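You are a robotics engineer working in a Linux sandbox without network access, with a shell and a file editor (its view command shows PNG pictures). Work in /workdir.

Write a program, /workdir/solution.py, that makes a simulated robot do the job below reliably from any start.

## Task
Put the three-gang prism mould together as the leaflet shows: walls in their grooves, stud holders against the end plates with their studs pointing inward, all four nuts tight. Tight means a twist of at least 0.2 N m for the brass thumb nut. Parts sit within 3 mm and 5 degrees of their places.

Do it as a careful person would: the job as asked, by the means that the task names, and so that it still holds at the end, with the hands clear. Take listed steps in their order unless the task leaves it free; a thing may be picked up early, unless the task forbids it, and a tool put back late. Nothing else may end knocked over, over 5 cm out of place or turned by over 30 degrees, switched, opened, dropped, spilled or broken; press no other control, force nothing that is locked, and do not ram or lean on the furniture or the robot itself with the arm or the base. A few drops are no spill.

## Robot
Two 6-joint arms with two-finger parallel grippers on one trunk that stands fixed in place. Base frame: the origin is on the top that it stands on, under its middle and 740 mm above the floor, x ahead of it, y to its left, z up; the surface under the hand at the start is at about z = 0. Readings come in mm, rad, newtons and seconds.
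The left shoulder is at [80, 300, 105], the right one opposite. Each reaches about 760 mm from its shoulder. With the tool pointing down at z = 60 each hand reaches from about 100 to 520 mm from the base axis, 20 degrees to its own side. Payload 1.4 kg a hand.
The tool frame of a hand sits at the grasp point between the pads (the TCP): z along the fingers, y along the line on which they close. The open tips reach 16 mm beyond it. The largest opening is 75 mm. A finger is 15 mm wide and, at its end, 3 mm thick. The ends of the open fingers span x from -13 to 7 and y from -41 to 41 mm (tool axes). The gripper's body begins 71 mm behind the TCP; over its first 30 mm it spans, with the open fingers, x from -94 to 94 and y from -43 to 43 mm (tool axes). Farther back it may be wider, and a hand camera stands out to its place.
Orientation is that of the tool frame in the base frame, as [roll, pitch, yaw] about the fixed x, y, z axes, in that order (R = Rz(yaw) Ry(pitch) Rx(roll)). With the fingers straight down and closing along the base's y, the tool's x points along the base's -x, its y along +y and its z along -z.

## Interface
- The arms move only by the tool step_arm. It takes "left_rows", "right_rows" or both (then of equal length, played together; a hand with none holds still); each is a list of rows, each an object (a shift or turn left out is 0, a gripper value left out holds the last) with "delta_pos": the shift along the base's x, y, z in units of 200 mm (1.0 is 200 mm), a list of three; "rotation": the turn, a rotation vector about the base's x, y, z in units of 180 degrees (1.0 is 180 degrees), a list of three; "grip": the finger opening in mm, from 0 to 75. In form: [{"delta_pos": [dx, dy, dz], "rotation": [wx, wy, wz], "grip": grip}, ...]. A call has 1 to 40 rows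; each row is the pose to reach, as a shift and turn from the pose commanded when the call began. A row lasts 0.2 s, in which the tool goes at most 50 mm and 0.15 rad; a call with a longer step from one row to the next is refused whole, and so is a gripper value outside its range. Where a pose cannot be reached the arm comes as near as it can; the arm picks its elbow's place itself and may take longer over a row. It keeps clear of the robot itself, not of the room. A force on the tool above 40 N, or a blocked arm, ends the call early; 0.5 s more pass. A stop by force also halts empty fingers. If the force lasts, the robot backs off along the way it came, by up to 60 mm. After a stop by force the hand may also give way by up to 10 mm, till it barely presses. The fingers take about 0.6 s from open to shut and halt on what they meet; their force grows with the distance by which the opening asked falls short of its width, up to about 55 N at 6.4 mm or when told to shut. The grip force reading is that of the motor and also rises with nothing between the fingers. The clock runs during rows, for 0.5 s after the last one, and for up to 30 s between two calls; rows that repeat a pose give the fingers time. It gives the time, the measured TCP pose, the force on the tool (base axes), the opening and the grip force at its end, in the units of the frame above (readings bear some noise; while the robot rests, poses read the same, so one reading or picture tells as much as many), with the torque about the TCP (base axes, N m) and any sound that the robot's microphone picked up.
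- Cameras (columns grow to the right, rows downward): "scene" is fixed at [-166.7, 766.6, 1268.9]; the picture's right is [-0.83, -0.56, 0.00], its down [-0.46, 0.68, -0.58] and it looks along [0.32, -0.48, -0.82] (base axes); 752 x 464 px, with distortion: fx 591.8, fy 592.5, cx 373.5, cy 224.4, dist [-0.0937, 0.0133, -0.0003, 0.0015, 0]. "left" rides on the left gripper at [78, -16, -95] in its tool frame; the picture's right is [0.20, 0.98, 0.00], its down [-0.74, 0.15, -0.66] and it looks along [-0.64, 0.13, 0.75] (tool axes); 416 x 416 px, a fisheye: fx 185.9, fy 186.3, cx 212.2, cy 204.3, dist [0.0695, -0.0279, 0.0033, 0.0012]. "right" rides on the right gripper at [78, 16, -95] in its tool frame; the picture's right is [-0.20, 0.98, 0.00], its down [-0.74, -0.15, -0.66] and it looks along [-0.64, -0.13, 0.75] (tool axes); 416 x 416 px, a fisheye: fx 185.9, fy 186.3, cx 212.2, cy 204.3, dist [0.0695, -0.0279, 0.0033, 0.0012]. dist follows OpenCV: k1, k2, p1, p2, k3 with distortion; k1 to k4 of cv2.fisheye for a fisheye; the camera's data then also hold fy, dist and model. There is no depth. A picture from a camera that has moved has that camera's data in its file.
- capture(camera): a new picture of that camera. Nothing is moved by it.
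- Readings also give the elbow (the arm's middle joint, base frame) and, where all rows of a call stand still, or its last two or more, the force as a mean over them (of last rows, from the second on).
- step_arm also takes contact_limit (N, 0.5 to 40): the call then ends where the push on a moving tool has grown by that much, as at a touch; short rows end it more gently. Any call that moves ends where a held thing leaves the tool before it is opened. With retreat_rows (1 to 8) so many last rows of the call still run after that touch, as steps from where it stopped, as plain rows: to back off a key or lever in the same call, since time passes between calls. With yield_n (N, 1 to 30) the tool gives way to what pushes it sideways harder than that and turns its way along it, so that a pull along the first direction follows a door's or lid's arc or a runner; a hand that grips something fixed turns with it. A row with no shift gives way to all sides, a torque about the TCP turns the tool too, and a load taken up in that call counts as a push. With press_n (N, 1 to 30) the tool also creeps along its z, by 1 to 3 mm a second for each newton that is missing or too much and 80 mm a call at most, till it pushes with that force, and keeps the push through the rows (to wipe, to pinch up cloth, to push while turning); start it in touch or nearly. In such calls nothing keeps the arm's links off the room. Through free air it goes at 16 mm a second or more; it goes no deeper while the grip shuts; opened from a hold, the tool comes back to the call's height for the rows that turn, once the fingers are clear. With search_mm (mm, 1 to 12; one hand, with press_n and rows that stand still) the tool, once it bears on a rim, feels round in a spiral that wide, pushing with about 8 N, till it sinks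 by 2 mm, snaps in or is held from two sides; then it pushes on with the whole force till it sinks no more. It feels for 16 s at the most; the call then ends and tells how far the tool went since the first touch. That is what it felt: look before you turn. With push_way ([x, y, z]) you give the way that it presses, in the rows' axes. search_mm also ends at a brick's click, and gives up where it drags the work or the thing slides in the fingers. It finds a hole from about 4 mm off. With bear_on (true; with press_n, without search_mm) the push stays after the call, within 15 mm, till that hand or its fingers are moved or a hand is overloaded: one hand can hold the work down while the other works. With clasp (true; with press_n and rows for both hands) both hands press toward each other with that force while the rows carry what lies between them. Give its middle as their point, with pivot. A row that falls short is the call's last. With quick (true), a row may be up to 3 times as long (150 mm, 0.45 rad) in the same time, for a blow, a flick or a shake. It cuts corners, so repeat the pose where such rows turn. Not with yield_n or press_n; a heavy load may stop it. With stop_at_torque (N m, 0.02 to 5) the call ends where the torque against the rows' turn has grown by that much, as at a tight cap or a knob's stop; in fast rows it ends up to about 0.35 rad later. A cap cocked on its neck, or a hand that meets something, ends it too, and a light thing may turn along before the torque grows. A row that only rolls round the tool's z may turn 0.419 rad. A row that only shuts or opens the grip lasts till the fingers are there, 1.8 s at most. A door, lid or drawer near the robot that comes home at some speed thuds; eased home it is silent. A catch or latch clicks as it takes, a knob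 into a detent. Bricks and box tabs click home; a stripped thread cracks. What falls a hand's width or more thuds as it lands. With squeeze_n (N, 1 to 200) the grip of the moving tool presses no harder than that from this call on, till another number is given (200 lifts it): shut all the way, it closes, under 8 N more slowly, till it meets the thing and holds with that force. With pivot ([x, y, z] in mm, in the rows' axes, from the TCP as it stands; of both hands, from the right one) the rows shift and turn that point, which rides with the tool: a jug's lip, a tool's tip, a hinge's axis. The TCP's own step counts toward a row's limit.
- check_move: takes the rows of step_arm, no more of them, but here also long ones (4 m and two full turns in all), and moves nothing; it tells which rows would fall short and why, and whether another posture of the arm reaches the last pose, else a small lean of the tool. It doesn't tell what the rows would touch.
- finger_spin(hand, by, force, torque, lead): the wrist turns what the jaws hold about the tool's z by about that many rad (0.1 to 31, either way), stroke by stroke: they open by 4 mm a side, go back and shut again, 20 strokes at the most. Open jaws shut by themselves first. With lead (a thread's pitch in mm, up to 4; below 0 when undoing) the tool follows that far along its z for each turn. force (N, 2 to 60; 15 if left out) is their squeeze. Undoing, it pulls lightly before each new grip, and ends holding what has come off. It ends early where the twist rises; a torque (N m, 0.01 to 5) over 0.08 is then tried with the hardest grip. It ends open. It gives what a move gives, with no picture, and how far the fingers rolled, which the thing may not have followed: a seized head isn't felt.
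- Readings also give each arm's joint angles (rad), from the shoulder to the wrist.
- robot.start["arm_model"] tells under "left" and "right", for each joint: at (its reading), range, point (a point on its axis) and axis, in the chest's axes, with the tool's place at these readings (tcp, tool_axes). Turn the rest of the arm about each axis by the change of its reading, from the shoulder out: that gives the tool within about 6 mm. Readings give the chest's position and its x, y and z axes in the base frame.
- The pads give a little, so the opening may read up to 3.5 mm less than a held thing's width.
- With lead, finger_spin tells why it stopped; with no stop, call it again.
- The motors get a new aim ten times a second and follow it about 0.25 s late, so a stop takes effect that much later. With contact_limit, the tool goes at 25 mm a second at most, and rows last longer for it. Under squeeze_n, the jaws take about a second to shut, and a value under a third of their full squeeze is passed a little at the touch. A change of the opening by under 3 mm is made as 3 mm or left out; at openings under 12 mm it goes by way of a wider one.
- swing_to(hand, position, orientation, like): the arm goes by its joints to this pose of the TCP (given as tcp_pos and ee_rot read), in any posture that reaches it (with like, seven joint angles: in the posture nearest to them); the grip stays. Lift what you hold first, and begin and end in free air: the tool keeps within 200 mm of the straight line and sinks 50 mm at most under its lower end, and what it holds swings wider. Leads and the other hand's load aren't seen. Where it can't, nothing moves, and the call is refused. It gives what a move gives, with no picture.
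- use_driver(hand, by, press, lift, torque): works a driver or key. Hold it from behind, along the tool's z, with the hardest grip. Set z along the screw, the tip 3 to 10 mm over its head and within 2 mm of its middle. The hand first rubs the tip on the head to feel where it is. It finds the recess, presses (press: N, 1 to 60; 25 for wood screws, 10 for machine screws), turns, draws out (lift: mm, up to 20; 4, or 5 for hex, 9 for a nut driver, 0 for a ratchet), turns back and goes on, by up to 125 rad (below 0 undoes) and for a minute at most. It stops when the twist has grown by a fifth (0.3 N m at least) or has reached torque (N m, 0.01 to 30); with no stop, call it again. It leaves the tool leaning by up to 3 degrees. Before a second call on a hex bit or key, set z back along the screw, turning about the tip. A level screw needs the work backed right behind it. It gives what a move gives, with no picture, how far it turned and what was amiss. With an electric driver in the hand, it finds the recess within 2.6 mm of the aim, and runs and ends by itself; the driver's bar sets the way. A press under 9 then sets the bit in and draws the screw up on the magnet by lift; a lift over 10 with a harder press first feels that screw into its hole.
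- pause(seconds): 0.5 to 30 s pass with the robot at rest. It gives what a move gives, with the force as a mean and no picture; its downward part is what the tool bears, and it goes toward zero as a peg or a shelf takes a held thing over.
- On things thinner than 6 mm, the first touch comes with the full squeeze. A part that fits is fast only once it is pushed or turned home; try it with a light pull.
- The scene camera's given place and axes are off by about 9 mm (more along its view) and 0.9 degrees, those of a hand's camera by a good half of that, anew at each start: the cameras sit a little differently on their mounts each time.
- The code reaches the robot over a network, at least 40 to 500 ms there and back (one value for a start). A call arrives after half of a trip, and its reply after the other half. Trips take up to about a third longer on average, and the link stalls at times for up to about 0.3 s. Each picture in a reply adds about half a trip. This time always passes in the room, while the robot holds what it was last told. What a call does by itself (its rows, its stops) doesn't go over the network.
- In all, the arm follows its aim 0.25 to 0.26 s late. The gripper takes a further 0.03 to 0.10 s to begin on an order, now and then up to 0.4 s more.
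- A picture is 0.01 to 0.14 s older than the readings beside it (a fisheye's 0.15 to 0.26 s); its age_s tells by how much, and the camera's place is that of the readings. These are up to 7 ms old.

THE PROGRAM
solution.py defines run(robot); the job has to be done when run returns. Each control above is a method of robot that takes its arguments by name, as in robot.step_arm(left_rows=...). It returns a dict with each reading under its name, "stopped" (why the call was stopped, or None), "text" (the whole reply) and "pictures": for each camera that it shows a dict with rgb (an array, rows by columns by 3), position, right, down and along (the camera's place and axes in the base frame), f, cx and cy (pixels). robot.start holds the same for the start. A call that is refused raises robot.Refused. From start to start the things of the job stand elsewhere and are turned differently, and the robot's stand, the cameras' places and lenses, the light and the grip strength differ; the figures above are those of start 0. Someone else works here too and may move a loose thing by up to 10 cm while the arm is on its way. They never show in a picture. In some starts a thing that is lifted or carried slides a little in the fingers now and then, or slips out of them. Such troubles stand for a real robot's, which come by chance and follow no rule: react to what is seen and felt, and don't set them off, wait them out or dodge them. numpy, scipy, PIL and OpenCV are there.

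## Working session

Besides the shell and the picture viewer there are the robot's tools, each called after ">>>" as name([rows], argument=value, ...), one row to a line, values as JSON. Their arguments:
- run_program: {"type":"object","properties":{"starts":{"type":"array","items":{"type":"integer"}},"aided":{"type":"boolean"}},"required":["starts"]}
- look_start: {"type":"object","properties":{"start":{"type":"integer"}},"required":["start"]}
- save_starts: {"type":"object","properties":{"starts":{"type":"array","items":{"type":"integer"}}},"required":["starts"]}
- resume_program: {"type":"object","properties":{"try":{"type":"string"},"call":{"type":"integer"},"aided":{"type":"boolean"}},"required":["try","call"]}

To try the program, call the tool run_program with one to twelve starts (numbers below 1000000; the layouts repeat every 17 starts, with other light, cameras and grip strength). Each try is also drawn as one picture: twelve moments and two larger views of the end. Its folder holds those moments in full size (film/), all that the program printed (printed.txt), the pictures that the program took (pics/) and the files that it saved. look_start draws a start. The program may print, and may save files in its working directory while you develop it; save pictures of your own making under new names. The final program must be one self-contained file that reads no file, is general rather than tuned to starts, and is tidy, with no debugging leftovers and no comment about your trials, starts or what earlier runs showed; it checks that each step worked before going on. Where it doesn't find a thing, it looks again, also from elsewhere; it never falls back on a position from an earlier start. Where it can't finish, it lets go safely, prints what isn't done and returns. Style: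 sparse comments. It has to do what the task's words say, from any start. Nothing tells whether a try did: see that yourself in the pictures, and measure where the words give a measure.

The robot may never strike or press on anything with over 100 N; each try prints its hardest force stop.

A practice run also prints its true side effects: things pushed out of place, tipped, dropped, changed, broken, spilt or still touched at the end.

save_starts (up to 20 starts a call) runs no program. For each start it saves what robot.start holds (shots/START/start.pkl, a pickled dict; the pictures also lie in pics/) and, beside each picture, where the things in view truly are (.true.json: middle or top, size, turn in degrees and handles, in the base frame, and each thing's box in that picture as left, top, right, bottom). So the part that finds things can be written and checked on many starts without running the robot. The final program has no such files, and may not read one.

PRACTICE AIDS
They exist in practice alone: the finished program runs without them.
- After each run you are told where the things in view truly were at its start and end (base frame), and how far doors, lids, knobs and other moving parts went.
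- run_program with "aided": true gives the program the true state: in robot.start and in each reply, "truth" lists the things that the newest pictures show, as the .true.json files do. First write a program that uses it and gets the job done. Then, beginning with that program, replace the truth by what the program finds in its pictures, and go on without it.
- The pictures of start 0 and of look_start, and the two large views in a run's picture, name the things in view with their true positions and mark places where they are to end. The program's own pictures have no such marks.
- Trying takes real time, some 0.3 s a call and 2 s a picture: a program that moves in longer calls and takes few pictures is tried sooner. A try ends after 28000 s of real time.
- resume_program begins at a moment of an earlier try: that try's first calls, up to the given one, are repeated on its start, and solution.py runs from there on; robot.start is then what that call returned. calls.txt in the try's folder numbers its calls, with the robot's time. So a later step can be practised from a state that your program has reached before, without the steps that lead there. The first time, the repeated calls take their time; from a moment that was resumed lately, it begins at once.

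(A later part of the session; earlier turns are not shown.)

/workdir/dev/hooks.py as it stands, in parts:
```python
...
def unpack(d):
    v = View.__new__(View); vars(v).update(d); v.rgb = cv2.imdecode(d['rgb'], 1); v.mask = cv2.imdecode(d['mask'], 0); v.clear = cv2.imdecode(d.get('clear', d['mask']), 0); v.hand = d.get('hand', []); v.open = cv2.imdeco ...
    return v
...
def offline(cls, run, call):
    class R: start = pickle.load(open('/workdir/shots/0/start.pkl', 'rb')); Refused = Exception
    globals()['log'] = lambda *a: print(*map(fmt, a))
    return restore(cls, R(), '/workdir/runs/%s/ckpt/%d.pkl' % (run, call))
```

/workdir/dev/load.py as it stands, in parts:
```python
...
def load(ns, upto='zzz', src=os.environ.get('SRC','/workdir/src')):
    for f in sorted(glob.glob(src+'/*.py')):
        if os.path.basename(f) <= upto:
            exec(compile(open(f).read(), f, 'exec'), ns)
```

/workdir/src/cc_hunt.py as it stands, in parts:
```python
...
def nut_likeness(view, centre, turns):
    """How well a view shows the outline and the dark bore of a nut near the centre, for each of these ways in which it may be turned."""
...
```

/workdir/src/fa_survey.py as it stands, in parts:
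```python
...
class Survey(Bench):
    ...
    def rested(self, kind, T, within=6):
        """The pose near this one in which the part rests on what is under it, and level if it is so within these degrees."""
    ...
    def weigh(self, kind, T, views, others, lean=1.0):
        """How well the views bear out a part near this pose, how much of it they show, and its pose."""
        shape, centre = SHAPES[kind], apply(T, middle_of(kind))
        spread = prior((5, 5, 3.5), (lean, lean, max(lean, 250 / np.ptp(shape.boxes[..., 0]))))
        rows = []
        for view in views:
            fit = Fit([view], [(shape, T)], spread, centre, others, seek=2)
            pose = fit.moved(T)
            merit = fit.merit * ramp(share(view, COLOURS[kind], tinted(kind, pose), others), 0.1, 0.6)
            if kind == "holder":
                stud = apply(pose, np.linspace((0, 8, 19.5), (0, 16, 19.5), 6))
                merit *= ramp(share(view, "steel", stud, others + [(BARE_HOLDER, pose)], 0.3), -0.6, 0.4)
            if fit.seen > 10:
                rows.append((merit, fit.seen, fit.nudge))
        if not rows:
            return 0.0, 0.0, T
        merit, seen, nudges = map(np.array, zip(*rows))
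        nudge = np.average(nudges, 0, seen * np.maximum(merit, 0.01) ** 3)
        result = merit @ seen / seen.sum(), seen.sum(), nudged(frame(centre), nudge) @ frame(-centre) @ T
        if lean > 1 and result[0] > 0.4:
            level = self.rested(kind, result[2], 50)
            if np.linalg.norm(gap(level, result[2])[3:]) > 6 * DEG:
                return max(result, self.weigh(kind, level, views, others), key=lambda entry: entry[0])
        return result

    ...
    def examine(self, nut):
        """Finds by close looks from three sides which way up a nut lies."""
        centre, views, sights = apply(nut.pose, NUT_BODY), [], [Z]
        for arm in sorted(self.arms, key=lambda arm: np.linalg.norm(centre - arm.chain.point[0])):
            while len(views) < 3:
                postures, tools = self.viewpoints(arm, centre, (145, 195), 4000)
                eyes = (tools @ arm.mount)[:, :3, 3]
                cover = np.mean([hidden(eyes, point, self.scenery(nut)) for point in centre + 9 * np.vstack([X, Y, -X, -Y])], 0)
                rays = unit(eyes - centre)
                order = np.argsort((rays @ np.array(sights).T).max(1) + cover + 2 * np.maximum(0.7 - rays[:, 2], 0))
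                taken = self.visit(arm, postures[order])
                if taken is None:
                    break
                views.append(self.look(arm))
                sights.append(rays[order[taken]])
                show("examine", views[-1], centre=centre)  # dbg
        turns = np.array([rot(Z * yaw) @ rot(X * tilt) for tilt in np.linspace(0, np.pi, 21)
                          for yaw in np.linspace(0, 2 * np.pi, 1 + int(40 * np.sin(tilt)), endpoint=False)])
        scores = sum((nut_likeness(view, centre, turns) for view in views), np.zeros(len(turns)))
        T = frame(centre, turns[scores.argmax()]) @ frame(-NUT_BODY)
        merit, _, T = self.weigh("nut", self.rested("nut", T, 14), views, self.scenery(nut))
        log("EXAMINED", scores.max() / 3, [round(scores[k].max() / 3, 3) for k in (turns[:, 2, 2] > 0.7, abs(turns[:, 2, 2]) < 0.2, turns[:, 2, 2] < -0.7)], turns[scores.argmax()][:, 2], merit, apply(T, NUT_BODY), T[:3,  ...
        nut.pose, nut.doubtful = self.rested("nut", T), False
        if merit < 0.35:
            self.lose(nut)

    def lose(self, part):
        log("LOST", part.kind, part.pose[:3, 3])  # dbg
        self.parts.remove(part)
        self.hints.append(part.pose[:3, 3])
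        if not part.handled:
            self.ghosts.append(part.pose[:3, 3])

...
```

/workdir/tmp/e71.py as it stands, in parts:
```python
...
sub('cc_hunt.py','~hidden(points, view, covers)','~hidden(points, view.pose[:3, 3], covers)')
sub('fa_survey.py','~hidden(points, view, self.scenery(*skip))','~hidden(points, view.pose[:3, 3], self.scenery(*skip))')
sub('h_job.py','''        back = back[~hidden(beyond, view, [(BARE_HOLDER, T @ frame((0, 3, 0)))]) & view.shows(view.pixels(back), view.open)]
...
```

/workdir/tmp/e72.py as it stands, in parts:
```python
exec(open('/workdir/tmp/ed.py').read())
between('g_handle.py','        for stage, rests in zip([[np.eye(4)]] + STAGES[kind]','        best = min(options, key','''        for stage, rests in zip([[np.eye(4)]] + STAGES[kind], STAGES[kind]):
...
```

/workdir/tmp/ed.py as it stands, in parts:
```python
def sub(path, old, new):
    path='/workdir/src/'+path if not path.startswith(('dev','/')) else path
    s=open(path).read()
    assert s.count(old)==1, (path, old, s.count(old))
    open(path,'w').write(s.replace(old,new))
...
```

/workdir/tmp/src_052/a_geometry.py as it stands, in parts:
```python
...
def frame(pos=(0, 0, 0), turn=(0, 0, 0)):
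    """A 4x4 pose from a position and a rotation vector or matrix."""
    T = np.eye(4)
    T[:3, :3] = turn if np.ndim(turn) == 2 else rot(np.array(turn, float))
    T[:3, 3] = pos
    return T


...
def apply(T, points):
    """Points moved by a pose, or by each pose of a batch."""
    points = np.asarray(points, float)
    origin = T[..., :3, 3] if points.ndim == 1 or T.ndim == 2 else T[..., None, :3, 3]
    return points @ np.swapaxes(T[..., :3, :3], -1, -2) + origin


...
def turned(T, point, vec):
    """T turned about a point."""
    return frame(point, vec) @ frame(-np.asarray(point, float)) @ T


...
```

```bash
cd /workdir; sed -n 1,100p src/cc_hunt.py; sed -n 1,255p src/h_job.py; grep -E "EXAMINED|LOST|set down|PLAN" runs/053_start9*/log.txt | cut -c1-230
```

```text
# ---------------------------------------------------------------- looking for parts all over a picture

COLOURS = dict(base="steel", end="steel", wall="steel", holder="brass", nut="brass", bar="blue", rack="wood", leaflet="white")
COUNTS = dict(rack=1, end=2, wall=4, holder=6, bar=2, nut=4)
# Turns about its x (degrees) in which a part can lie on a flat top, the usual one first.
RESTS = dict(base=(0,), rack=(0,), leaflet=(60,), end=(0, 90, -90), wall=(0, 90), bar=(0, 90), holder=(0, 90, -48), nut=(0, 90, 135))


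def middle_of(kind):
    return np.array((0, 0, SHAPES[kind].boxes[0, 1, 2] / 2))


def corners_of(kind):
    return np.array([c for box in SHAPES[kind].boxes for c in product(*box.T)])


def tinted(kind, T):
    """For a batch of poses, points that show the part's own colour: steel mirrors the table on all but its upper face."""
    shape, middle = SHAPES[kind], middle_of(kind)
    points = 0.65 * (shape.samples[np.linspace(0, len(shape.samples) - 1, 24).astype(int), 0] - middle)
    if kind in ("end", "wall"):
        up = T[..., None, 2, :3]
        points = np.where(np.abs(up) == np.abs(up).max(-1, keepdims=True), np.sign(up) * (90, 5, HEIGHT / 2), points * (1.3, 0.5, 1))
    return apply(T, middle + points)


def rivals(kind, T):
    """The kinds and poses that look much like this one."""
    centre = frame(middle_of(kind))
    flips = [T, T @ centre @ frame(turn=Z * np.pi) @ inv(centre)]
    if kind in ("end", "wall"):
        return [("wall", T)] + [("end", flip) for flip in flips]
    return [(kind, flip) for flip in flips[:2 if kind == "holder" and abs(T[2, 1]) < 0.4 else 1]]


def hidden(points, eye, things):
    """Which points these things hide from the eye."""
    return np.any([blocked(apply(inv(T), points), apply(inv(T), eye), shape.boxes) for shape, T in things]
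                  + [np.zeros(len(points), bool)], 0)


def share(view, material, points, covers, unseen=1.0):
    """How far those of the points that are in sight show this material."""
    points = points[view.sees(points) & ~hidden(points, view.pose[:3, 3], covers)]
    return sample(view.colour(material), view.pixels(points)).mean() if len(points) > 1 else unseen


def blot(view, mask, centres, radii):
    """Clears from the mask what these balls cover."""
    P = apply(inv(view.pose), centres)
    distance = np.linalg.norm(P, axis=1)
    for uv, radius, far, ahead in zip(view.project(P), np.broadcast_to(radii, len(P)), distance, P[:, 2] > 0):
        if ahead and far > 1.3 * radius:
            cv2.circle(mask, tuple(int(c) for c in uv), int(1.05 * view.focal[0] * np.arcsin(radius / far) + 1), 0, -1)
    return mask


def nut_likeness(view, centre, turns):
    """How well a view shows the outline and the dark bore of a nut near the centre, for each of these ways in which it may be turned."""
    eye = view.pose[:3, 3]
    sight = unit(centre - eye)
    plane = np.linalg.svd(sight[None])[2][1:]
    uv = view.pixels(centre + np.stack(np.meshgrid(*[np.arange(-50, 51) / 2] * 2), -1) @ plane)
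    disc = lambda size: cv2.getStructuringElement(cv2.MORPH_ELLIPSE, (size, size))
    brass = cv2.morphologyEx(sample(view.colour("brass"), uv), cv2.MORPH_CLOSE, disc(9))
    dark = cv2.morphologyEx(np.log(sample(view.image(), uv).mean(-1) + 6), cv2.MORPH_BLACKHAT, disc(19))
    dark = ramp(dark, 0.1, 0.7) * cv2.erode(brass, disc(5))
    circle = axis_turns(Z, np.arange(16) * np.pi / 8) @ X
    rings = np.array([r * circle + z * Z - NUT_BODY for r, z in ((13, 5.3), (13, 16), (7.8, 0), (7.8, 6), (2.6, 1.5), (2.6, 14.5))])
    scores = []
    for R in turns:
        P = rings @ R.T
        corners = np.rint(16 * (2 * P @ plane.T / (1 + P @ sight / np.linalg.norm(centre - eye))[..., None] + 36)).astype(np.int32)
        body, bore = np.zeros((2, 73, 73), np.float32)
        for pair in corners[:2], corners[2:4]:
            cv2.fillConvexPoly(body, cv2.convexHull(pair.reshape(-1, 2)), 1, shift=4)
        facing = -sight @ R[:, 2]
        cv2.fillConvexPoly(bore, corners[4 + int(facing > 0)], float(ramp(abs(facing), 0.1, 0.4)), shift=4)
        _, outline, _, (u, v) = cv2.minMaxLoc(cv2.matchTemplate(brass, cv2.GaussianBlur(body, (0, 0), 1.5), cv2.TM_CCOEFF_NORMED))
        scores.append(outline + 0.25 * np.sum(bore * (dark[v:v + 73, u:u + 73] - 0.15)) / (np.count_nonzero(bore) + 20))
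    return np.array(scores)


class Hunt:
    """Searches one view for the poses of one kind of part. A state is x, y, lift, yaw, pitch and roll of the part's middle."""

    def __init__(self, view, kind, floor, rng):
        self.view, self.kind, self.floor, self.rng = view, kind, floor, rng
        shape, self.middle = SHAPES[kind], middle_of(kind)
        picks = np.searchsorted(np.cumsum(shape.weights), (np.arange(90) + 0.5) / 90 * shape.weights.sum())
        self.samples = shape.samples[picks].astype(np.float32)
        self.corners = shape.samples[:, 0][ConvexHull(shape.samples[:, 0]).vertices] - self.middle
        self.corners = np.vstack([self.corners] + [rod[1] - self.middle for rod in shape.rods])
        self.size = np.linalg.norm(self.corners, axis=1).max()
        self.colour = view.colour(COLOURS[kind])

    def poses(self, states):
        x, y, lift, yaw, pitch, roll = states.T


# ---------------------------------------------------------------- the job

# Torques at the hand (N m); both leave a margin over the nuts' 0.2 N m for the friction of the joints.
TIGHT, FIRM = 0.45, 0.35
# A holder as it is first let go in its bay, in the frame of its seat.
LOOSE_HOLDER = frame((0, 13.5, 0))


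class Stuck(Exception):
    """The job cannot go on."""


class Job(Handler):
    def place(self, arm, goal, grasp):
        """Puts the held part into its seat, given in the base plate's frame."""
        part = arm.part
        if part.kind == "nut":
            self.start_thread(arm, goal)
            return
        base, d = self.insert(arm, goal)
        if part.kind == "holder":
            self.draw_home(arm, part, grasp, self.stand(arm, goal, base, d))
        else:
            self.let_go(arm, self.base.pose @ goal, goal)
            self.inspect(arm, part, base)

    def inspect(self, arm, part, base):
        """Checks by a look that a part that has been let go lies in its seat."""
        view = self.look(arm)
        base = self.sight_mould(arm, view, base, without=part)
        T, others = base @ part.seat, [(p.shape, base @ inv(self.base.pose) @ p.pose) for p in self.mould() if p is not part]
        fit = Fit([view], [(part.shape, T)], prior(1, 0.5), apply(T, middle_of(part.kind)), others)
        show("inspect", view, fit)  # dbg
        log("INSPECT", part.kind, fit.nudge[:3], fit.nudge[3:] / DEG, fit.support, fit.seen)  # dbg
        if fit.seen > 20 and fit.support < 0.55 or np.linalg.norm(fit.nudge[:3]) > 5:
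            self.lose(part)
            raise Trouble("the %s does not lie in its seat" % KINDS[part.kind].name)

    def audit(self):
        """Looks down on the mould: whether it has moved, how things lie that fell into it, and which holders are astray."""
        holders = [part for part in self.mould() if part.kind == "holder" and part.fast]
        marks = [(x, y, 40) for x in (-92, -50, 50, 92) for y in (-72, -30, 30, 72)]
        for attempt in range(5):
            arms = sorted(self.arms, key=lambda arm: np.linalg.norm(self.base.pose[:3, 3] - arm.chain.point[0]) + 100 * arm.parked)
            arm = next((arm for arm in arms if arm.part), arms[attempt % 2])
            view = self.overlook(arm, apply(self.base.pose, marks), (230, 330) if attempt % 3 else (160, 220))
            if not view:
                continue
            try:
                seen = self.sight_mould(arm, view, proof=0.6)
            except Trouble:
                continue
            view.pose = self.base.pose @ inv(seen) @ view.pose
            for part in [part for part in self.parts if self.sunk(part)]:
                self.review(view, apply(part.pose, middle_of(part.kind)), part)
            for holder in holders[:]:
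                astray = self.astray(view, holder)
                if astray is not None:
                    holder.fast = not astray
                    holders.remove(holder)
            if not holders or arm.part or attempt > 2:
                return
        raise Trouble("the mould is not to be made out from above")

    # ------------------------------------------------------------ stud holders

    def astray(self, view, holder):
        """Whether a view from over the mould shows a holder fallen over or off its end plate; None if it does not tell."""
        T, others = self.base.pose @ holder.seat, self.scenery(holder)
        back = apply(T @ ON_STUD, [(x, y, z) for x in (-12, -6, 0, 6, 12) for y, z in ((2, 39.5), (-2, 39.5), (-4.5, 36), (-4.5, 32))])
        beyond = back + 60 * unit(back - view.pose[:3, 3])
        back = back[~hidden(beyond, view.pose[:3, 3], [(BARE_HOLDER, T @ frame((0, 3, 0)))]) & view.shows(view.pixels(back), view.open)]
        fallen = share(view, "brass", back, others, None) if len(back) > 5 else None
        if fallen is None:
            return None
        fit = Fit([view], [(holder.shape, T)], np.kron(np.eye(2), T[:3, :3]) @ prior((0.5, 3, 0.3), (0, 0, 1)), T[:3, 3], others, seek=4)
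        show("holder", view, fit)  # dbg
        log("AUDIT", holder.seat[:2, 3], fallen, len(back), fit.nudge[:3] @ T[:3, :3], fit.support, fit.seen)  # dbg
        return fallen > 0.4 or fit.support > 0.6 and fit.nudge[:3] @ T[:3, 1] > 2.2

    def stand(self, arm, goal, base, d):
        """Lets go of a holder in its bay, far enough from the end plate for the finger between them to touch neither."""
        for _ in range(2):
            if abs(d[0]) < 2.5:
                break
            self.reach(arm, base @ shifted(goal, Z * (d[2] + 1)) @ inv(arm.held), tries=2)
            base, d = self.offset(arm, goal, base, 0.5)
        log("STAND", d[:3], d[3:] / DEG, d[:3] @ goal[:3, 1])  # dbg
        self.let_go(arm, self.base.pose @ goal, goal @ inv(LOOSE_HOLDER), 10 + np.clip(d[:3] @ goal[:3, 1], -3, 2), 20)
        return base

    def backing(self, holder):
        """The width of a holder with its end plate, or of the clamp bar that lies over both."""
        return 30 if self.occupant("bar", seats("bar")[int(holder.seat[0, 3] < 0)]) else 22

    def pinch(self, arm, holder, aims, openings):
        """Grips a holder with its end plate, slowly, as a jolt would topple its neighbours, and notes whether they met."""
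        width = self.backing(holder)
        arm.play(aims, width + np.array(openings), squeeze_n=200)
        arm.grip(width + np.array([6, 3, 0, -3, -6]))
        log("PINCH", arm.width, arm.force)  # dbg
        show("pinched", self.look(arm))  # dbg
        if -2 < arm.width - width < 0.8:
            holder.pose, holder.fast = self.base.pose @ holder.seat, True
        arm.grip(max(arm.width, width) + 14)
        self.lift(arm, 42)

    def draw_home(self, arm, holder, grasp, base):
        """Draws a holder that stands in its bay against the end plate."""
        tool = holder.seat @ frame((0, 3 - self.backing(holder) / 2, -2.5)) @ grasp
        self.reach(arm, shifted(base @ tool, 42 * Z), tries=1)
        arm.grip(68)
        base = self.sight_mould(arm, self.look(arm), base)
        self.reach(arm, base @ tool, within=1.5)
        self.pinch(arm, holder, [arm.aim] * 6, (30, 24, 18, 15, 12, 9))

    def set_up(self, holder):
        """Raises a holder that may have fallen over, with a finger that follows the arc of its upper edge, and draws it home."""
        width, (sweeps, costs) = self.backing(holder), bay_grasps(19)
        start, middle = [holder.seat @ frame((0, y, 0)) @ sweeps for y in (37 - width, 3 - width / 2)]
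        costs = costs + [hold_costs(arm, self.base.pose @ [start, middle], self.obstacles(holder), 52, 75).sum(0) for arm in self.arms]
        a, g = np.unravel_index(np.argmin(costs + self.setbacks * self.rng.random(costs.shape)), costs.shape)
        log("SET UP", holder.seat[:2, 3], costs.min(1))  # dbg
        if costs[a, g] == np.inf or self.setbacks > 3:
            self.lose(holder)
            raise Trouble("a stud holder cannot be set against its end plate")
        arm, start, middle = self.arms[a], start[g], middle[g]
        arm.grip(75)
        self.travel(arm, arm.hover(shifted(self.base.pose @ start, 54 * Z), 6))
        base = self.sight_mould(arm, self.look(arm), without=holder)
        self.reach(arm, shifted(base @ start, 36 * Z), tries=2)
        base = self.sight_mould(arm, self.look(arm), base, without=holder)
        self.reach(arm, base @ start, 50)
        self.reach(arm, shifted(base @ middle, 2 * Z), 25, tries=2)
        openings = np.arange(72 - width, 8, -3)
        path = np.array([arm.posture(shifted(base @ middle, Z * rise)) for rise in np.sqrt(39 ** 2 - (openings / 2) ** 2) - 28])
        self.pinch(arm, holder, arm.aim_for(path) + 0.9 * arm.drag(path) * np.sign(path[-1] - path[0]), openings)
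        if not holder.fast:
            raise Trouble("a stud holder does not sit against its end plate")

    # ------------------------------------------------------------ nuts

    def arc(self, arm, nut, tool, axis, span):
        """Commands that screw the tool clockwise about an upright axis, as far as there is room, and the lead that friction asks for."""
        turns = np.linspace(0, span, int(span / 0.36) + 2)
        tools = np.array([shifted(turned(tool, axis, -Z * turn), -Z * turn / (2 * np.pi)) for turn in turns])
        path, room = arm.solve(tools)
        free = (room > 0.06) & (room_for(hand_balls(arm.name, 26), tools, self.obstacles(nut, *self.mould())) > 0)
        path = path[:max(2, np.argmin(np.r_[free[1:], False]) + 1)]
        return path, 0.8 * FRICTION * np.sign(np.gradient(path, axis=0))

    def start_thread(self, arm, seat):
        """Sets the held nut on its stud and turns it until a light pull shows that the thread has caught."""
        nut, depth = arm.part, KINDS["nut"].depth
        for attempt in range(4):
            base, d = self.line_up(arm, seat, depth)
            self.wiggle(arm, 2.5, 2)
            base, d = self.offset(arm, seat, base)
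            log("RESULT nut", attempt, d[:3], d[3:] / DEG)  # dbg
            if d[2] < 1.5:
                self.lift(arm, 26 - d[2], 50)
                raise Trouble("a thumb nut is upside down")
            if np.linalg.norm(d[:2]) < 3 and d[2] < depth + 1 + attempt and np.abs(d[3:5]).max() < 5 * DEG:
                path, lead = self.arc(arm, nut, shifted(arm.pose(), -1.3 * Z), apply(arm.pose() @ arm.held, middle_of("nut")), 3.1)
                arm.play(np.vstack([path + lead, path[-1]]), quick=True)
                low, rest = arm.pose()[2, 3], arm.aim
                up = arm.solve(shifted(arm.pose(), 6 * Z))[0]
                arm.play([up + FRICTION * np.sign(up - arm.q)] * 2)
                log("PULL", arm.pose()[2, 3] - low, arm.force, len(path))  # dbg
                if arm.pose()[2, 3] - low < 3:
                    arm.play([rest] * 2)
                    self.let_go(arm, self.base.pose @ seat, seat, 16)
                    return
            self.lift(arm, 18, 50)
        raise Trouble("a thumb nut does not catch its thread")

    def nut_height(self, arm, nut, base):
        """The base plate as the arm sees it, and how far a nut on its stud is over the clamp bar."""
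        view = self.look(arm)
        base = self.sight_mould(arm, view, base, without=nut)
        T = shifted(base @ nut.seat, 3 * Z)
        fit = Fit([view], [(nut.shape, T)], prior((0.3, 0.3, 3), 0), T[:3, 3], seek=4)
        show("nut", view, fit)  # dbg
        log("nut height", fit.nudge[:3] + (0, 0, 3), fit.support, fit.seen)  # dbg
        if fit.support < 0.45:
            self.lose(nut)
            raise Trouble("a thumb nut is not on its stud")
        return base, fit.nudge[2] + 3

    def twist(self, arm, axis):
        """The torque (N m) that the hand meets about an upright axis."""
        return arm.reply[arm.name + "_torque"][2] + np.cross(arm.pose()[:3, 3] - axis, arm.force)[2] / 1000

    def snug(self, arm, axis):
        """Turns a nut in small steps with a hard grip; True if it takes the wanted torque."""
        arm.grip(0)
        tool, aim, angle, twists = arm.pose(), arm.aim - arm.q, 0.0, [0.0]
        while angle < 0.5 and twists[-1] < TIGHT:
            angle += 0.04 + 0.06 * ramp(twists[-1], 0.35, 0.1)
            arm.play([arm.solve(turned(tool, axis, -Z * angle))[0] + aim] * 2)
            twists.append(self.twist(arm, axis))
        log("SNUG", angle, np.array(twists), gap(tool, arm.pose())[5], arm.force, arm.width, arm.reply[arm.name + "_grasp_force"])  # dbg
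        return max(twists) > FIRM and sorted(twists)[-2] > 0.7 * FIRM

    def tighten(self, nut, down=False):
        """Runs a nut down stroke by stroke, unless it is down, and makes it tight."""
        K = KINDS["nut"]
        spans, starts = self.strokes(nut, nut.pose)
        worth = np.where(spans < 0.5, -np.inf, spans - K.costs + self.setbacks * self.rng.random(spans.shape))
        a, g = np.unravel_index(np.argmax(worth), spans.shape)
        arm, span, tool = self.arms[a], spans[a, g], inv(self.base.pose) @ starts[a, g] @ K.grasps[g]
        log("TIGHTEN", arm.name, span, K.grasps[g][:3, 2])  # dbg
        if span < 0.5:
            raise Trouble("a thumb nut is out of reach")
        arm.grip(44, 20)
        self.travel(arm, arm.hover(shifted(self.base.pose @ tool, 28 * Z), 8))
        base, height = self.nut_height(arm, nut, None)
        for stroke in range(int(60 / span) + 4):
            if stroke % 5 == 0 or down:
                self.reach(arm, shifted(base @ tool, Z * max(height, 0)), tries=2)
                base, height = self.nut_height(arm, nut, base)
            axis, start = (base @ nut.seat)[:3, 3], shifted(base @ tool, Z * max(height, 0))
            if down and height < 2.5:
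                self.reach(arm, start, tries=2)
                nut.fast = self.snug(arm, axis)
                arm.grip(44, 20)
                if nut.fast:
                    self.lift(arm, 36)
                    return
                self.reach(arm, start, 200, tries=1)
            path, lead = self.arc(arm, nut, start, axis, span)
            arm.play(arm.aim, 0)
            if not 22 < arm.width < 27:
                raise Trouble("the fingers missed a thumb nut")
            down = not arm.play(np.vstack([(path + lead)[1:], (path + lead)[-1]]), quick=True, stop_at_torque=0.15)
            log("STROKE", stroke, down, height, self.twist(arm, axis), arm.force, arm.width, len(path))  # dbg
            done = np.argmin(np.abs(path - arm.q).sum(1))
            arm.play(np.vstack([arm.aim, arm.aim, (path - lead)[done::-1]]), 44, quick=True)
            height -= span / (2 * np.pi) * done / (len(path) - 1)
        raise Trouble("a thumb nut does not get tight")

    # ------------------------------------------------------------ the order of work, and what is done about troubles

    def occupant(self, kind, seat):
        return next((p for p in self.parts if p.kind == kind and p.seat is not None and
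                     np.linalg.norm(apply(p.seat, middle_of(kind)) - apply(seat, middle_of(kind))) < 5), None)

    def filled(self, kind, seat):
        part = self.occupant(kind, seat)
        return part is not None and (part.fast or kind not in ("holder", "nut"))

    def carry(self, part, arm, g, goal, final):
        K = KINDS[part.kind]
runs/053_start90/log.txt:[111 278s] LOST nut [260.79 290.97  80.06]
runs/053_start90/log.txt:[121 299s] EXAMINED 1.13 [1.135, 0.946, 1.036] [0. 0. 1.] 0.86 [251.05 366.17  11.13] [ 0. -0.  1.] [0.7  0.7  0.78]
runs/053_start90/log.txt:[121 299s] PLAN nut 1.92 left [251.04 366.18   0.  ] [ 0.  0. -1.] [304.98  59.01  60.  ] True [1.92]
runs/053_start90/log.txt:[138 333s] LOST nut [ 237.07 -154.84   51.32]
runs/053_start90/log.txt:[152 368s] EXAMINED 1.02 [0.906, 0.887, 1.023] [ 0. -0. -1.] 0.81 [ 208.39 -131.3     7.11] [-0.  0. -1.] [0.7  0.7  0.69]
runs/053_start90/log.txt:[152 368s] PLAN nut 14.49 right [ 208.39 -131.32   16.  ] [-0.67  0.    0.74] [ 201.36 -187.71   14.58] False [  inf   inf   inf   inf   inf   inf   inf 14.49]
runs/053_start90/log.txt:[170 404s] set down [-0.65  2.18  2.39  1.18  0.52 -0.3 ]
runs/053_start90/log.txt:[181 428s] EXAMINED 0.96 [0.878, 0.957, 0.9] [-0.08  1.    0.  ] 0.79 [ 196.67 -175.72   13.41] [-0.18  0.98  0.01] [0.7  0.7  0.77]
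runs/053_start90/log.txt:[181 428s] PLAN nut 10.07 left [ 198.6 -186.2   11.5] [-0.74  0.   -0.67] [141.27   1.07   1.21] False [  inf   inf   inf 10.07]
runs/053_start90/log.txt:[202 474s] set down [-1.5  -2.69  4.52 -0.63  0.93  0.08]
runs/053_start90/log.txt:[212 502s] EXAMINED 0.88 [0.863, 0.834, 0.884] [-0.28 -0.36 -0.89] 0.30 [138.19   6.82  14.13] [-0.29 -0.35 -0.89] [0.7  0.71 0.8 ]
runs/053_start90/log.txt:[212 502s] LOST nut [141.26  10.54  19.47]
runs/053_start90/log.txt:[222 532s] EXAMINED 1.13 [1.133, 0.957, 1.08] [ 0.   -0.16  0.99] 0.81 [141.28   0.92  14.45] [0.   0.01 1.  ] [0.7  0.71 0.87]
runs/053_start90/log.txt:[222 532s] PLAN nut 1.94 left [141.27   0.9    0.  ] [ 0.  0. -1.] [304.98  59.01  60.  ] True [1.94]
runs/053_start90/log.txt:[239 570s] LOST nut [ 387.17 -447.29   88.52]
runs/053_start90/log.txt:[247 589s] EXAMINED 1.12 [1.121, 0.947, 1.008] [0.15 0.03 0.99] 0.85 [ 373.97 -453.27   10.26] [-0.  0.  1.] [0.7 0.7 0.7]
runs/053_start90/log.txt:[247 589s] PLAN nut 2.47 right [ 373.97 -453.28    0.  ] [ 0.21  0.   -0.98] [304.98  59.01  60.  ] True [2.47]
runs/053_start93/log.txt:[102 261s] LOST nut [441.47 261.29  90.52]
runs/053_start93/log.txt:[110 282s] EXAMINED 1.13 [1.125, 0.943, 1.033] [0.15 0.03 0.99] 0.89 [436.82 264.43  11.78] [-0. -0.  1.] [0.7 0.7 0.7]
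runs/053_start93/log.txt:[110 282s] PLAN nut 1.96 left [436.83 264.43   0.  ] [ 0.  0. -1.] [333.64 190.62  60.  ] True [1.96]
runs/053_start93/log.txt:[125 314s] LOST nut [326.22 -93.87  84.08]
runs/053_start93/log.txt:[133 336s] EXAMINED 1.00 [0.917, 0.904, 1.001] [ 0. -0. -1.] 0.84 [284.95 -77.91   6.06] [-0.    0.01 -1.  ] [0.7  0.7  0.71]
runs/053_start93/log.txt:[133 336s] PLAN nut 13.48 right [284.95 -77.93  16.  ] [-0.67  0.    0.74] [ 411.36 -127.71   14.58] False [  inf   inf   inf   inf   inf   inf 14.07 13.48]
runs/053_start93/log.txt:[154 378s] set down [ 2.34  2.56  0.98  1.01 -0.11 -0.11]
runs/053_start93/log.txt:[162 399s] EXAMINED 1.06 [0.932, 1.059, 0.941] [-0.23  0.97  0.  ] 0.81 [ 412.55 -117.91   13.01] [-0.2   0.98  0.  ] [0.7  0.71 0.72]
runs/053_start93/log.txt:[162 399s] PLAN nut 10.14 left [ 414.7  -128.35   11.5 ] [-0.74  0.   -0.67] [258.73 148.93   1.21] False [  inf   inf   inf 10.14]
runs/053_start93/log.txt:[182 443s] set down [ 2.25  1.74  3.36  1.11 -0.84 -0.52]
runs/053_start93/log.txt:[192 468s] EXAMINED 1.13 [1.131, 0.957, 1.029] [0. 0. 1.] 0.89 [260.9  153.33  11.8 ] [0. 0. 1.] [0.7  0.7  0.71]
runs/053_start93/log.txt:[192 468s] PLAN nut 1.92 left [260.9  153.32   0.  ] [ 0.  0. -1.] [333.64 190.62  60.  ] True [1.92]
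runs/053_start93/log.txt:[209 504s] LOST nut [209.47 -94.49  97.16]
runs/053_start93/log.txt:[220 536s] EXAMINED 1.03 [0.931, 0.893, 1.029] [ 0.   -0.16 -0.99] 0.80 [ 236.03 -125.33    6.61] [-0.  0. -1.] [0.7 0.7 0.7]
runs/053_start93/log.txt:[220 536s] PLAN nut 13.61 right [ 236.03 -125.34   16.  ] [-0.67  0.    0.74] [ 381.36 -187.71   14.58] False [  inf   inf   inf   inf   inf   inf   inf 13.61]
runs/053_start93/log.txt:[240 574s] set down [ 0.67 -0.09  2.74  0.61  0.07 -0.17]
runs/053_start93/log.txt:[248 596s] EXAMINED 0.40 [0.395, 0.399, 0.352] [0.8  0.58 0.16] 0.31 [ 381.38 -194.69   11.29] [ 0.88  0.48 -0.  ] [0.7  0.7  0.72]
runs/053_start93/log.txt:[248 596s] LOST nut [ 372.01 -199.75   11.5 ]
runs/053_start93/log.txt:[256 622s] EXAMINED 1.11 [1.112, 0.945, 0.997] [0. 0. 1.] 0.87 [ 382.24 -202.18   11.2 ] [ 0. -0.  1.] [0.7 0.7 0.7]
runs/053_start93/log.txt:[256 622s] PLAN nut 7.94 right [ 382.24 -202.18    0.  ] [ 0.1   0.   -0.99] [170. -30.   0.] False [8.54 7.94]
runs/053_start93/log.txt:[276 658s] set down [-0.41 -0.04  3.32  0.2   0.19  0.24]
runs/053_start93/log.txt:[278 661s] PLAN nut 1.94 left [169.59 -30.04  -0.  ] [ 0.  0. -1.] [333.64 190.62  60.  ] True [1.94]
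runs/053_start97/log.txt:[108 253s] LOST nut [297.51  -1.87  54.52]
runs/053_start97/log.txt:[119 284s] EXAMINED 1.10 [1.009, 0.989, 1.1] [ 0. -0. -1.] 0.79 [293.51  56.54   6.42] [ 0. -0. -1.] [0.7  0.7  0.71]
runs/053_start97/log.txt:[119 284s] PLAN nut 14.04 left [293.51  56.54  16.  ] [-0.67  0.    0.74] [408.64 427.71  14.58] False [  inf   inf   inf   inf   inf   inf   inf 14.04]
runs/053_start97/log.txt:[141 325s] set down [ 1.94  2.73 -0.94  0.05 -0.35  0.31]
runs/053_start97/log.txt:[151 345s] EXAMINED 1.04 [0.923, 1.042, 0.935] [ 0.15 -0.99  0.  ] 0.79 [408.54 422.31  10.  ] [ 0.2  -0.98 -0.  ] [0.7  0.7  0.75]
runs/053_start97/log.txt:[151 345s] PLAN nut 10.64 left [406.4  432.74  11.5 ] [-0.74  0.   -0.67] [409.71 301.64   1.21] False [  inf   inf 11.99 10.64]
runs/053_start97/log.txt:[175 389s] set down [ 2.36 -1.4  -0.81 -0.51 -0.43 -0.01]
runs/053_start97/log.txt:[184 412s] EXAMINED 1.12 [1.119, 0.945, 1.004] [0.15 0.03 0.99] 0.83 [411.54 301.77   9.6 ] [ 0. -0.  1.] [0.7  0.7  0.71]
runs/053_start97/log.txt:[184 412s] PLAN nut 1.95 left [411.54 301.78   0.  ] [ 0.  0. -1.] [359.45  68.34  60.  ] True [1.95]
runs/053_start97/log.txt:[202 446s] LOST nut [266.39  31.19  54.45]
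runs/053_start97/log.txt:[212 473s] EXAMINED 1.08 [1.0, 0.943, 1.076] [ 0.45  0.04 -0.89] 0.77 [295.3   52.41  12.06] [ 0.45  0.01 -0.89] [0.7 0.7 0.7]
runs/053_start97/log.txt:[212 473s] PLAN nut 13.67 right [290.52  52.33  19.47] [0.59 0.   0.81] [ 143.91 -443.22   14.58] False [  inf   inf   inf   inf 14.22   inf 13.67 13.81]
runs/053_start97/log.txt:[234 520s] set down [ 6.47 -2.97  4.7  -1.38 -1.75  0.12]
runs/053_start97/log.txt:[249 552s] EXAMINED 1.05 [0.89, 1.05, 0.893] [-0.44 -0.9   0.  ] 0.84 [ 150.28 -456.48   14.79] [-0.49 -0.87  0.  ] [0.7  0.7  0.72]
runs/053_start97/log.txt:[249 552s] PLAN nut 11.03 right [ 155.48 -447.19   11.5 ] [ 0.81  0.   -0.59] [170.83  28.56   1.21] False [  inf   inf 11.03   inf]
runs/053_start97/log.txt:[269 595s] set down [ 0.53  3.45  3.01  0.75 -0.18 -0.03]
runs/053_start97/log.txt:[279 624s] EXAMINED 1.00 [0.996, 0.906, 0.968] [ 0.12 -0.1   0.99] 0.83 [172.55  26.21  14.06] [ 0. -0.  1.] [0.7  0.7  0.69]
runs/053_start97/log.txt:[279 624s] PLAN nut 1.93 left [172.55  26.21   0.  ] [ 0.  0. -1.] [359.45  68.34  60.  ] True [1.93]
runs/053_start97/log.txt:[294 659s] LOST nut [440.03 320.84  99.25]
runs/053_start97/log.txt:[302 679s] EXAMINED 1.05 [1.051, 0.904, 0.947] [0. 0. 1.] 0.87 [442.04 318.02   9.94] [ 0.   -0.01  1.  ] [0.7  0.7  0.69]
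runs/053_start97/log.txt:[302 679s] PLAN nut 2.08 left [442.04 318.04   0.  ] [ 0.1   0.   -0.99] [359.45  68.34  60.  ] True [2.08]
```

```bash
cd /workdir; cp -r src tmp/src_053; cat > tmp/e1.py <<'E'
exec(open('/workdir/tmp/ed.py').read())
sub('cc_hunt.py', '''    """How well a view shows the outline and the dark bore of a nut near the centre, for each of these ways in which it may be turned."""''',
 '''    """For each way in which a nut near the centre may be turned, how well a view shows its outline and dark bore, and how far aside."""''')
sub('cc_hunt.py', 'np.arange(-50, 51) / 2', 'np.arange(-66, 67) / 2')
sub('cc_hunt.py', '''    scores = []
    for R in turns:''', '''    rows = []
    for R in turns:''')
sub('cc_hunt.py', '''        scores.append(outline + 0.25 * np.sum(bore * (dark[v:v + 73, u:u + 73] - 0.15)) / (np.count_nonzero(bore) + 20))
    return np.array(scores)''', '''        score = outline + 0.25 * np.sum(bore * (dark[v:v + 73, u:u + 73] - 0.15)) / (np.count_nonzero(bore) + 20)
        rows.append(np.r_[score, (u / 2 - 15, v / 2 - 15) @ plane])
    return np.array(rows)''')
sub('fa_survey.py', '''        scores = sum((nut_likeness(view, centre, turns) for view in views), np.zeros(len(turns)))
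        T = frame(centre, turns[scores.argmax()]) @ frame(-NUT_BODY)
''', '''        rows = sum((nut_likeness(view, centre, turns) for view in views), np.zeros((len(turns), 4)))
        best = rows[:, 0].argmax()
        T = frame(centre + rows[best, 1:] / 2, turns[best]) @ frame(-NUT_BODY)
        scores = rows[:, 0]  # dbg
''')
E
python3 tmp/e1.py; cat > tmp/ex2.py <<'E'
exec(open('/workdir/dev/phys.py').read())
import glob
turns = np.array([rot(Z * yaw) @ rot(X * tilt) for tilt in np.linspace(0, np.pi, 21) for yaw in np.linspace(0, 2 * np.pi, 1 + int(40 * np.sin(tilt)), endpoint=False)])
for run in ('053_start90', '053_start93', '053_start97'):
    fs = sorted(glob.glob('runs/%s/dbg/*examine*.pkl' % run))
    ck = sorted(int(os.path.basename(f)[:-4]) for f in glob.glob('runs/%s/ckpt/*.pkl' % run))
    b = offline(Job, run, ck[0])
    for i in range(0, len(fs), 3):
        ds = [pickle.load(open(f, 'rb')) for f in fs[i:i + 3]]
        views = [unpack(d['view']) for d in ds]; centre = ds[0]['centre']
        t = time.process_time()
        rows = sum(nut_likeness(v, centre, turns) for v in views); best = rows[:, 0].argmax()
        t = time.process_time() - t
        T = frame(centre + rows[best, 1:] / 2, turns[best]) @ frame(-NUT_BODY)
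        others = [(p.shape, p.pose) for p in b.parts if p.kind != 'nut']
        merit, _, T = b.weigh('nut', b.rested('nut', T, 14), views, others)
        print(run, os.path.basename(fs[i + 2]), '%.2f' % (rows[best, 0] / 3), turns[best][:, 2], rows[best, 1:] / 2, 'merit %.2f' % merit, apply(T, NUT_BODY), T[:3, 2], '%.1fs' % t)
E
python3 tmp/ex2.py
```

```text
053_start90 0121_examine.pkl 1.13 [0. 0. 1.] [-0.02 -0.08  1.12] merit 0.86 [251.04 366.22  11.09] [ 0.   -0.01  1.  ] 1.7s
053_start90 0152_examine.pkl 1.02 [ 0. -0. -1.] [-2.16  2.2  -1.36] merit 0.80 [ 208.17 -131.14    7.12] [-0.  0. -1.] 1.5s
053_start90 0181_examine.pkl 0.96 [-0.08  1.    0.  ] [-3.01 -0.55  2.16] merit 0.79 [ 196.58 -175.69   13.45] [-0.18  0.98  0.  ] 1.5s
053_start90 0212_examine.pkl 1.13 [-0.07  0.14  0.99] [ 1.75 13.7   7.8 ] merit 0.89 [140.01   7.44  15.15] [ 0.01 -0.01  1.  ] 1.5s
053_start90 0222_examine.pkl 1.13 [ 0.   -0.16  0.99] [-2.63 -9.95  6.89] merit 0.83 [141.06   0.32  13.67] [0.   0.01 1.  ] 1.5s
053_start90 0247_examine.pkl 1.12 [0.15 0.03 0.99] [-0.17 -1.55 -0.22] merit 0.85 [ 373.95 -453.37   10.27] [-0.  0.  1.] 1.5s
053_start93 0110_examine.pkl 1.13 [0.15 0.03 0.99] [-1.08  0.81  0.36] merit 0.89 [436.8  264.48  11.79] [-0. -0.  1.] 1.6s
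053_start93 0133_examine.pkl 1.00 [ 0. -0. -1.] [ 0.85  0.88 -2.27] merit 0.83 [284.96 -77.88   6.02] [-0.    0.01 -1.  ] 1.6s
053_start93 0162_examine.pkl 1.06 [-0.23  0.97  0.  ] [ 0.72 -2.43  0.32] merit 0.81 [ 412.54 -118.04   12.99] [-0.2   0.98  0.  ] 1.5s
053_start93 0192_examine.pkl 1.13 [0. 0. 1.] [-1.78  1.47 -0.95] merit 0.89 [260.87 153.4   11.85] [0. 0. 1.] 1.6s
053_start93 0220_examine.pkl 1.03 [ 0.   -0.16 -0.99] [-2.29 -0.61 -2.08] merit 0.79 [ 235.97 -125.34    6.73] [-0.  0. -1.] 1.7s
053_start93 0248_examine.pkl 0.80 [ 0.   -0.16  0.99] [  0.2  -19.86  -3.69] merit 0.88 [ 382.3  -201.62   11.76] [ 0. -0.  1.] 1.5s
053_start93 0256_examine.pkl 1.11 [0. 0. 1.] [-0.24 -0.93  0.49] merit 0.86 [ 382.21 -202.22   11.26] [ 0. -0.  1.] 1.5s
053_start97 0119_examine.pkl 1.10 [ 0. -0. -1.] [-1.16  1.44 -1.73] merit 0.78 [293.52  56.6    6.34] [ 0. -0. -1.] 1.7s
053_start97 0151_examine.pkl 1.04 [ 0.15 -0.99  0.  ] [-5.91  1.96 -2.75] merit 0.78 [408.38 422.43  10.19] [ 0.2  -0.98 -0.  ] 1.6s
053_start97 0184_examine.pkl 1.12 [0.15 0.03 0.99] [-1.63  4.74 -0.86] merit 0.85 [411.51 301.98   9.64] [ 0. -0.  1.] 1.6s
053_start97 0212_examine.pkl 1.08 [ 0.45  0.04 -0.89] [-0.74 -2.1   1.71] merit 0.76 [295.31  52.34  11.97] [ 0.45  0.01 -0.89] 1.6s
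053_start97 0249_examine.pkl 1.05 [-0.44 -0.9   0.  ] [ 6.55 -1.85  3.92] merit 0.85 [ 150.67 -456.43   14.53] [-0.49 -0.87  0.  ] 1.5s
053_start97 0279_examine.pkl 1.10 [ 0.   -0.16  0.99] [ 3.82 -8.23  3.25] merit 0.85 [172.48  25.69  14.1 ] [0. 0. 1.] 1.6s
053_start97 0302_examine.pkl 1.05 [0. 0. 1.] [ 2.08  0.07 -0.4 ] merit 0.87 [442.14 318.05   9.83] [ 0.   -0.01  1.  ] 1.5s
```

```bash
cd /workdir; python3 - <<'E'
exec(open('/workdir/tmp/ed.py').read())
sub('fa_survey.py', '''        if merit < 0.35:
            self.lose(nut)''', '''        if merit < 0.45:
            self.lose(nut)''')
E
ls dev; cat dev/full.sh; for f in w4 w12 w14; do echo "== $f"; head -30 tmp/$f.py; done
```

```text
__pycache__
build.py
exp.py
full.sh
geo0.py
hooks.py
lg.sh
load.py
mock.py
nuttest.py
phys.py
pre.py
raw.py
res.sh
sheet.py
topmap.py
truth.py
viz.py
#!/bin/bash
cat > /workdir/solution.py <<EOF
exec(open('/workdir/dev/phys.py').read())
def run(robot):
    remember(robot); b = Job(Spy(robot))
    guarded(b, b.work)
EOF
== w4
exec(open('/workdir/dev/phys.py').read())
b = offline(Job, '036_start54', 689)
B=b.base.pose
h=[p for p in b.parts if p.kind=='holder' and p.seat is None][0]
s=[s for s in seats('holder') if not b.filled('holder',s)][0]
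g=KINDS['nut'].grasps[-1]; print(apply(g,finger_points(FINGER_OUTLINE,1,0)).round(1))
log0=log
def test(p,seat,name,poses):
    globals()['log']=lambda *a:0
    t=time.process_time(); out=[]
    for T in poses:
        p.pose=b.rested(p.kind,T); m=b.plan(p.kind,seat); out.append('-' if not m else 'D' if m[-1] else 'r')
    print(name,''.join(out),'%.1f'%((time.process_time()-t)/len(poses)))
mid=lambda kind,x,y,z,yaw,R: flat_pose(x,y,z,yaw*DEG)@frame(turn=R)@frame(-middle_of(kind))
b.plan('holder',s@LOOSE_HOLDER)
test(h,s@LOOSE_HOLDER,'stud side bay',[B@mid('holder',x,y+dy*np.cos(yaw*DEG),26,yaw,-48*DEG*X) for x in (-40,30) for y in (0,50) for yaw in (0,180) for dy in (-2,3)])
test(h,s@LOOSE_HOLDER,'back bay',[B@mid('holder',x,y,14,0,90*DEG*X) for x in (-40,30) for y in (-50,0,50)])
test(h,s@LOOSE_HOLDER,'upright bay',[B@mid('holder',x,50+dy,29.5,yaw,0*X) for x in (-40,30) for dy,yaw in ((-15,0),(-8,0),(0,0),(0,30),(0,60),(5,200))])
test(h,s@LOOSE_HOLDER,'lean bay',[B@mid('holder',x,50+dy,29,0,a*DEG*X) for x in (-40,30) for dy,a in ((-8,25),(-5,40),(-2,60),(3,-25))])
b.parts.remove(h)
for i,st in enumerate(seats('bar')):
    p=[p for p in b.parts if p.kind=='bar' and p.seat is None][0]; p.seat=st; p.pose=B@st
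ns=[p for p in b.parts if p.kind=='nut']
for p in ns[1:]: b.parts.remove(p)
n=ns[0]
test(n,seats('nut')[0],'nut bay',[B@mid('nut',x,y+dy,18,0,0*X) for x in (-40,30) for y in (0,50) for dy in (-6,-3,0,3,6)])
test(n,seats('nut')[0],'nut side',[mid('nut',300,y,13,yaw,90*DEG*X) for y in (250,-500) for yaw in (0,45,90,135,180,270)])
test(n,seats('nut')[0],'nut over',[mid('nut',300,y,8,0,180*DEG*X) for y in (250,-500)])
== w12
import sys
exec(open('/workdir/dev/phys.py').read())
run, call = sys.argv[1], int(sys.argv[2])
for dx in eval(sys.argv[3]):
    b = offline(Job, run, call)
    log0=log; globals()['log']=lambda *a: print(*map(fmt,a)) if a[0].startswith('PLAN') else 0
    ends=[p for p in b.parts if p.kind=='end']
    for p in ends: p.pose=shifted(p.pose,(dx,dx*0.4,0))
    print('== dx',dx,[p.pose[:2,3].round() for p in ends], b.top[1].ravel(), yaw_of(b.top[0])/DEG)
    for rep in range(6):
        ps=[p for p in b.parts if p.kind=='end' and p.seat is None]
        if not ps: print('ALL'); break
        m=b.plan('end', seats('end')[0])
        if m: b.parts.remove(m[0]); continue
        m=b.plan_tow('end')
        if not m: print('NO TOW'); continue
        m[1].pose=m[-1]
== w14
import sys
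exec(open('/workdir/dev/phys.py').read())
runs={}
for d in sorted(glob.glob('/workdir/runs/04[23]_*')+glob.glob('/workdir/runs/036_*')):
    cs=sorted(int(os.path.basename(c)[:-4]) for c in glob.glob(d+'/ckpt/*.pkl'))
    if cs: runs[int(d.split('start')[1])%17]=(os.path.basename(d),cs[0])
for lay in sorted(runs)[int(sys.argv[1])::2]:
    b=offline(Job,*runs[lay]); globals()['log']=lambda *a:0
    out=[]; t=time.process_time()
    for kind in KINDS:
        for seat in seats(kind):
            s=seat@LOOSE_HOLDER if kind=='holder' else seat
            for n in range(5):
                m=b.plan(kind,s)
                if m:
                    part,arm,g,goal,final=m
                    out.append(kind[0].upper() if final else 'r' if KINDS[kind].seating[g] else 'f')
                    if final: part.seat=seat; part.pose=b.base.pose@seat; break
                    part.pose=goal
                else:
                    m=b.plan_tow(kind)
                    out.append('t' if m else '!')
                    if m: m[1].pose=m[-1]
                    else: break
        out.append(' ')
    print(lay,runs[lay],''.join(out),'missing',b.missing(),'%.0fs'%(time.process_time()-t),flush=True)
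```

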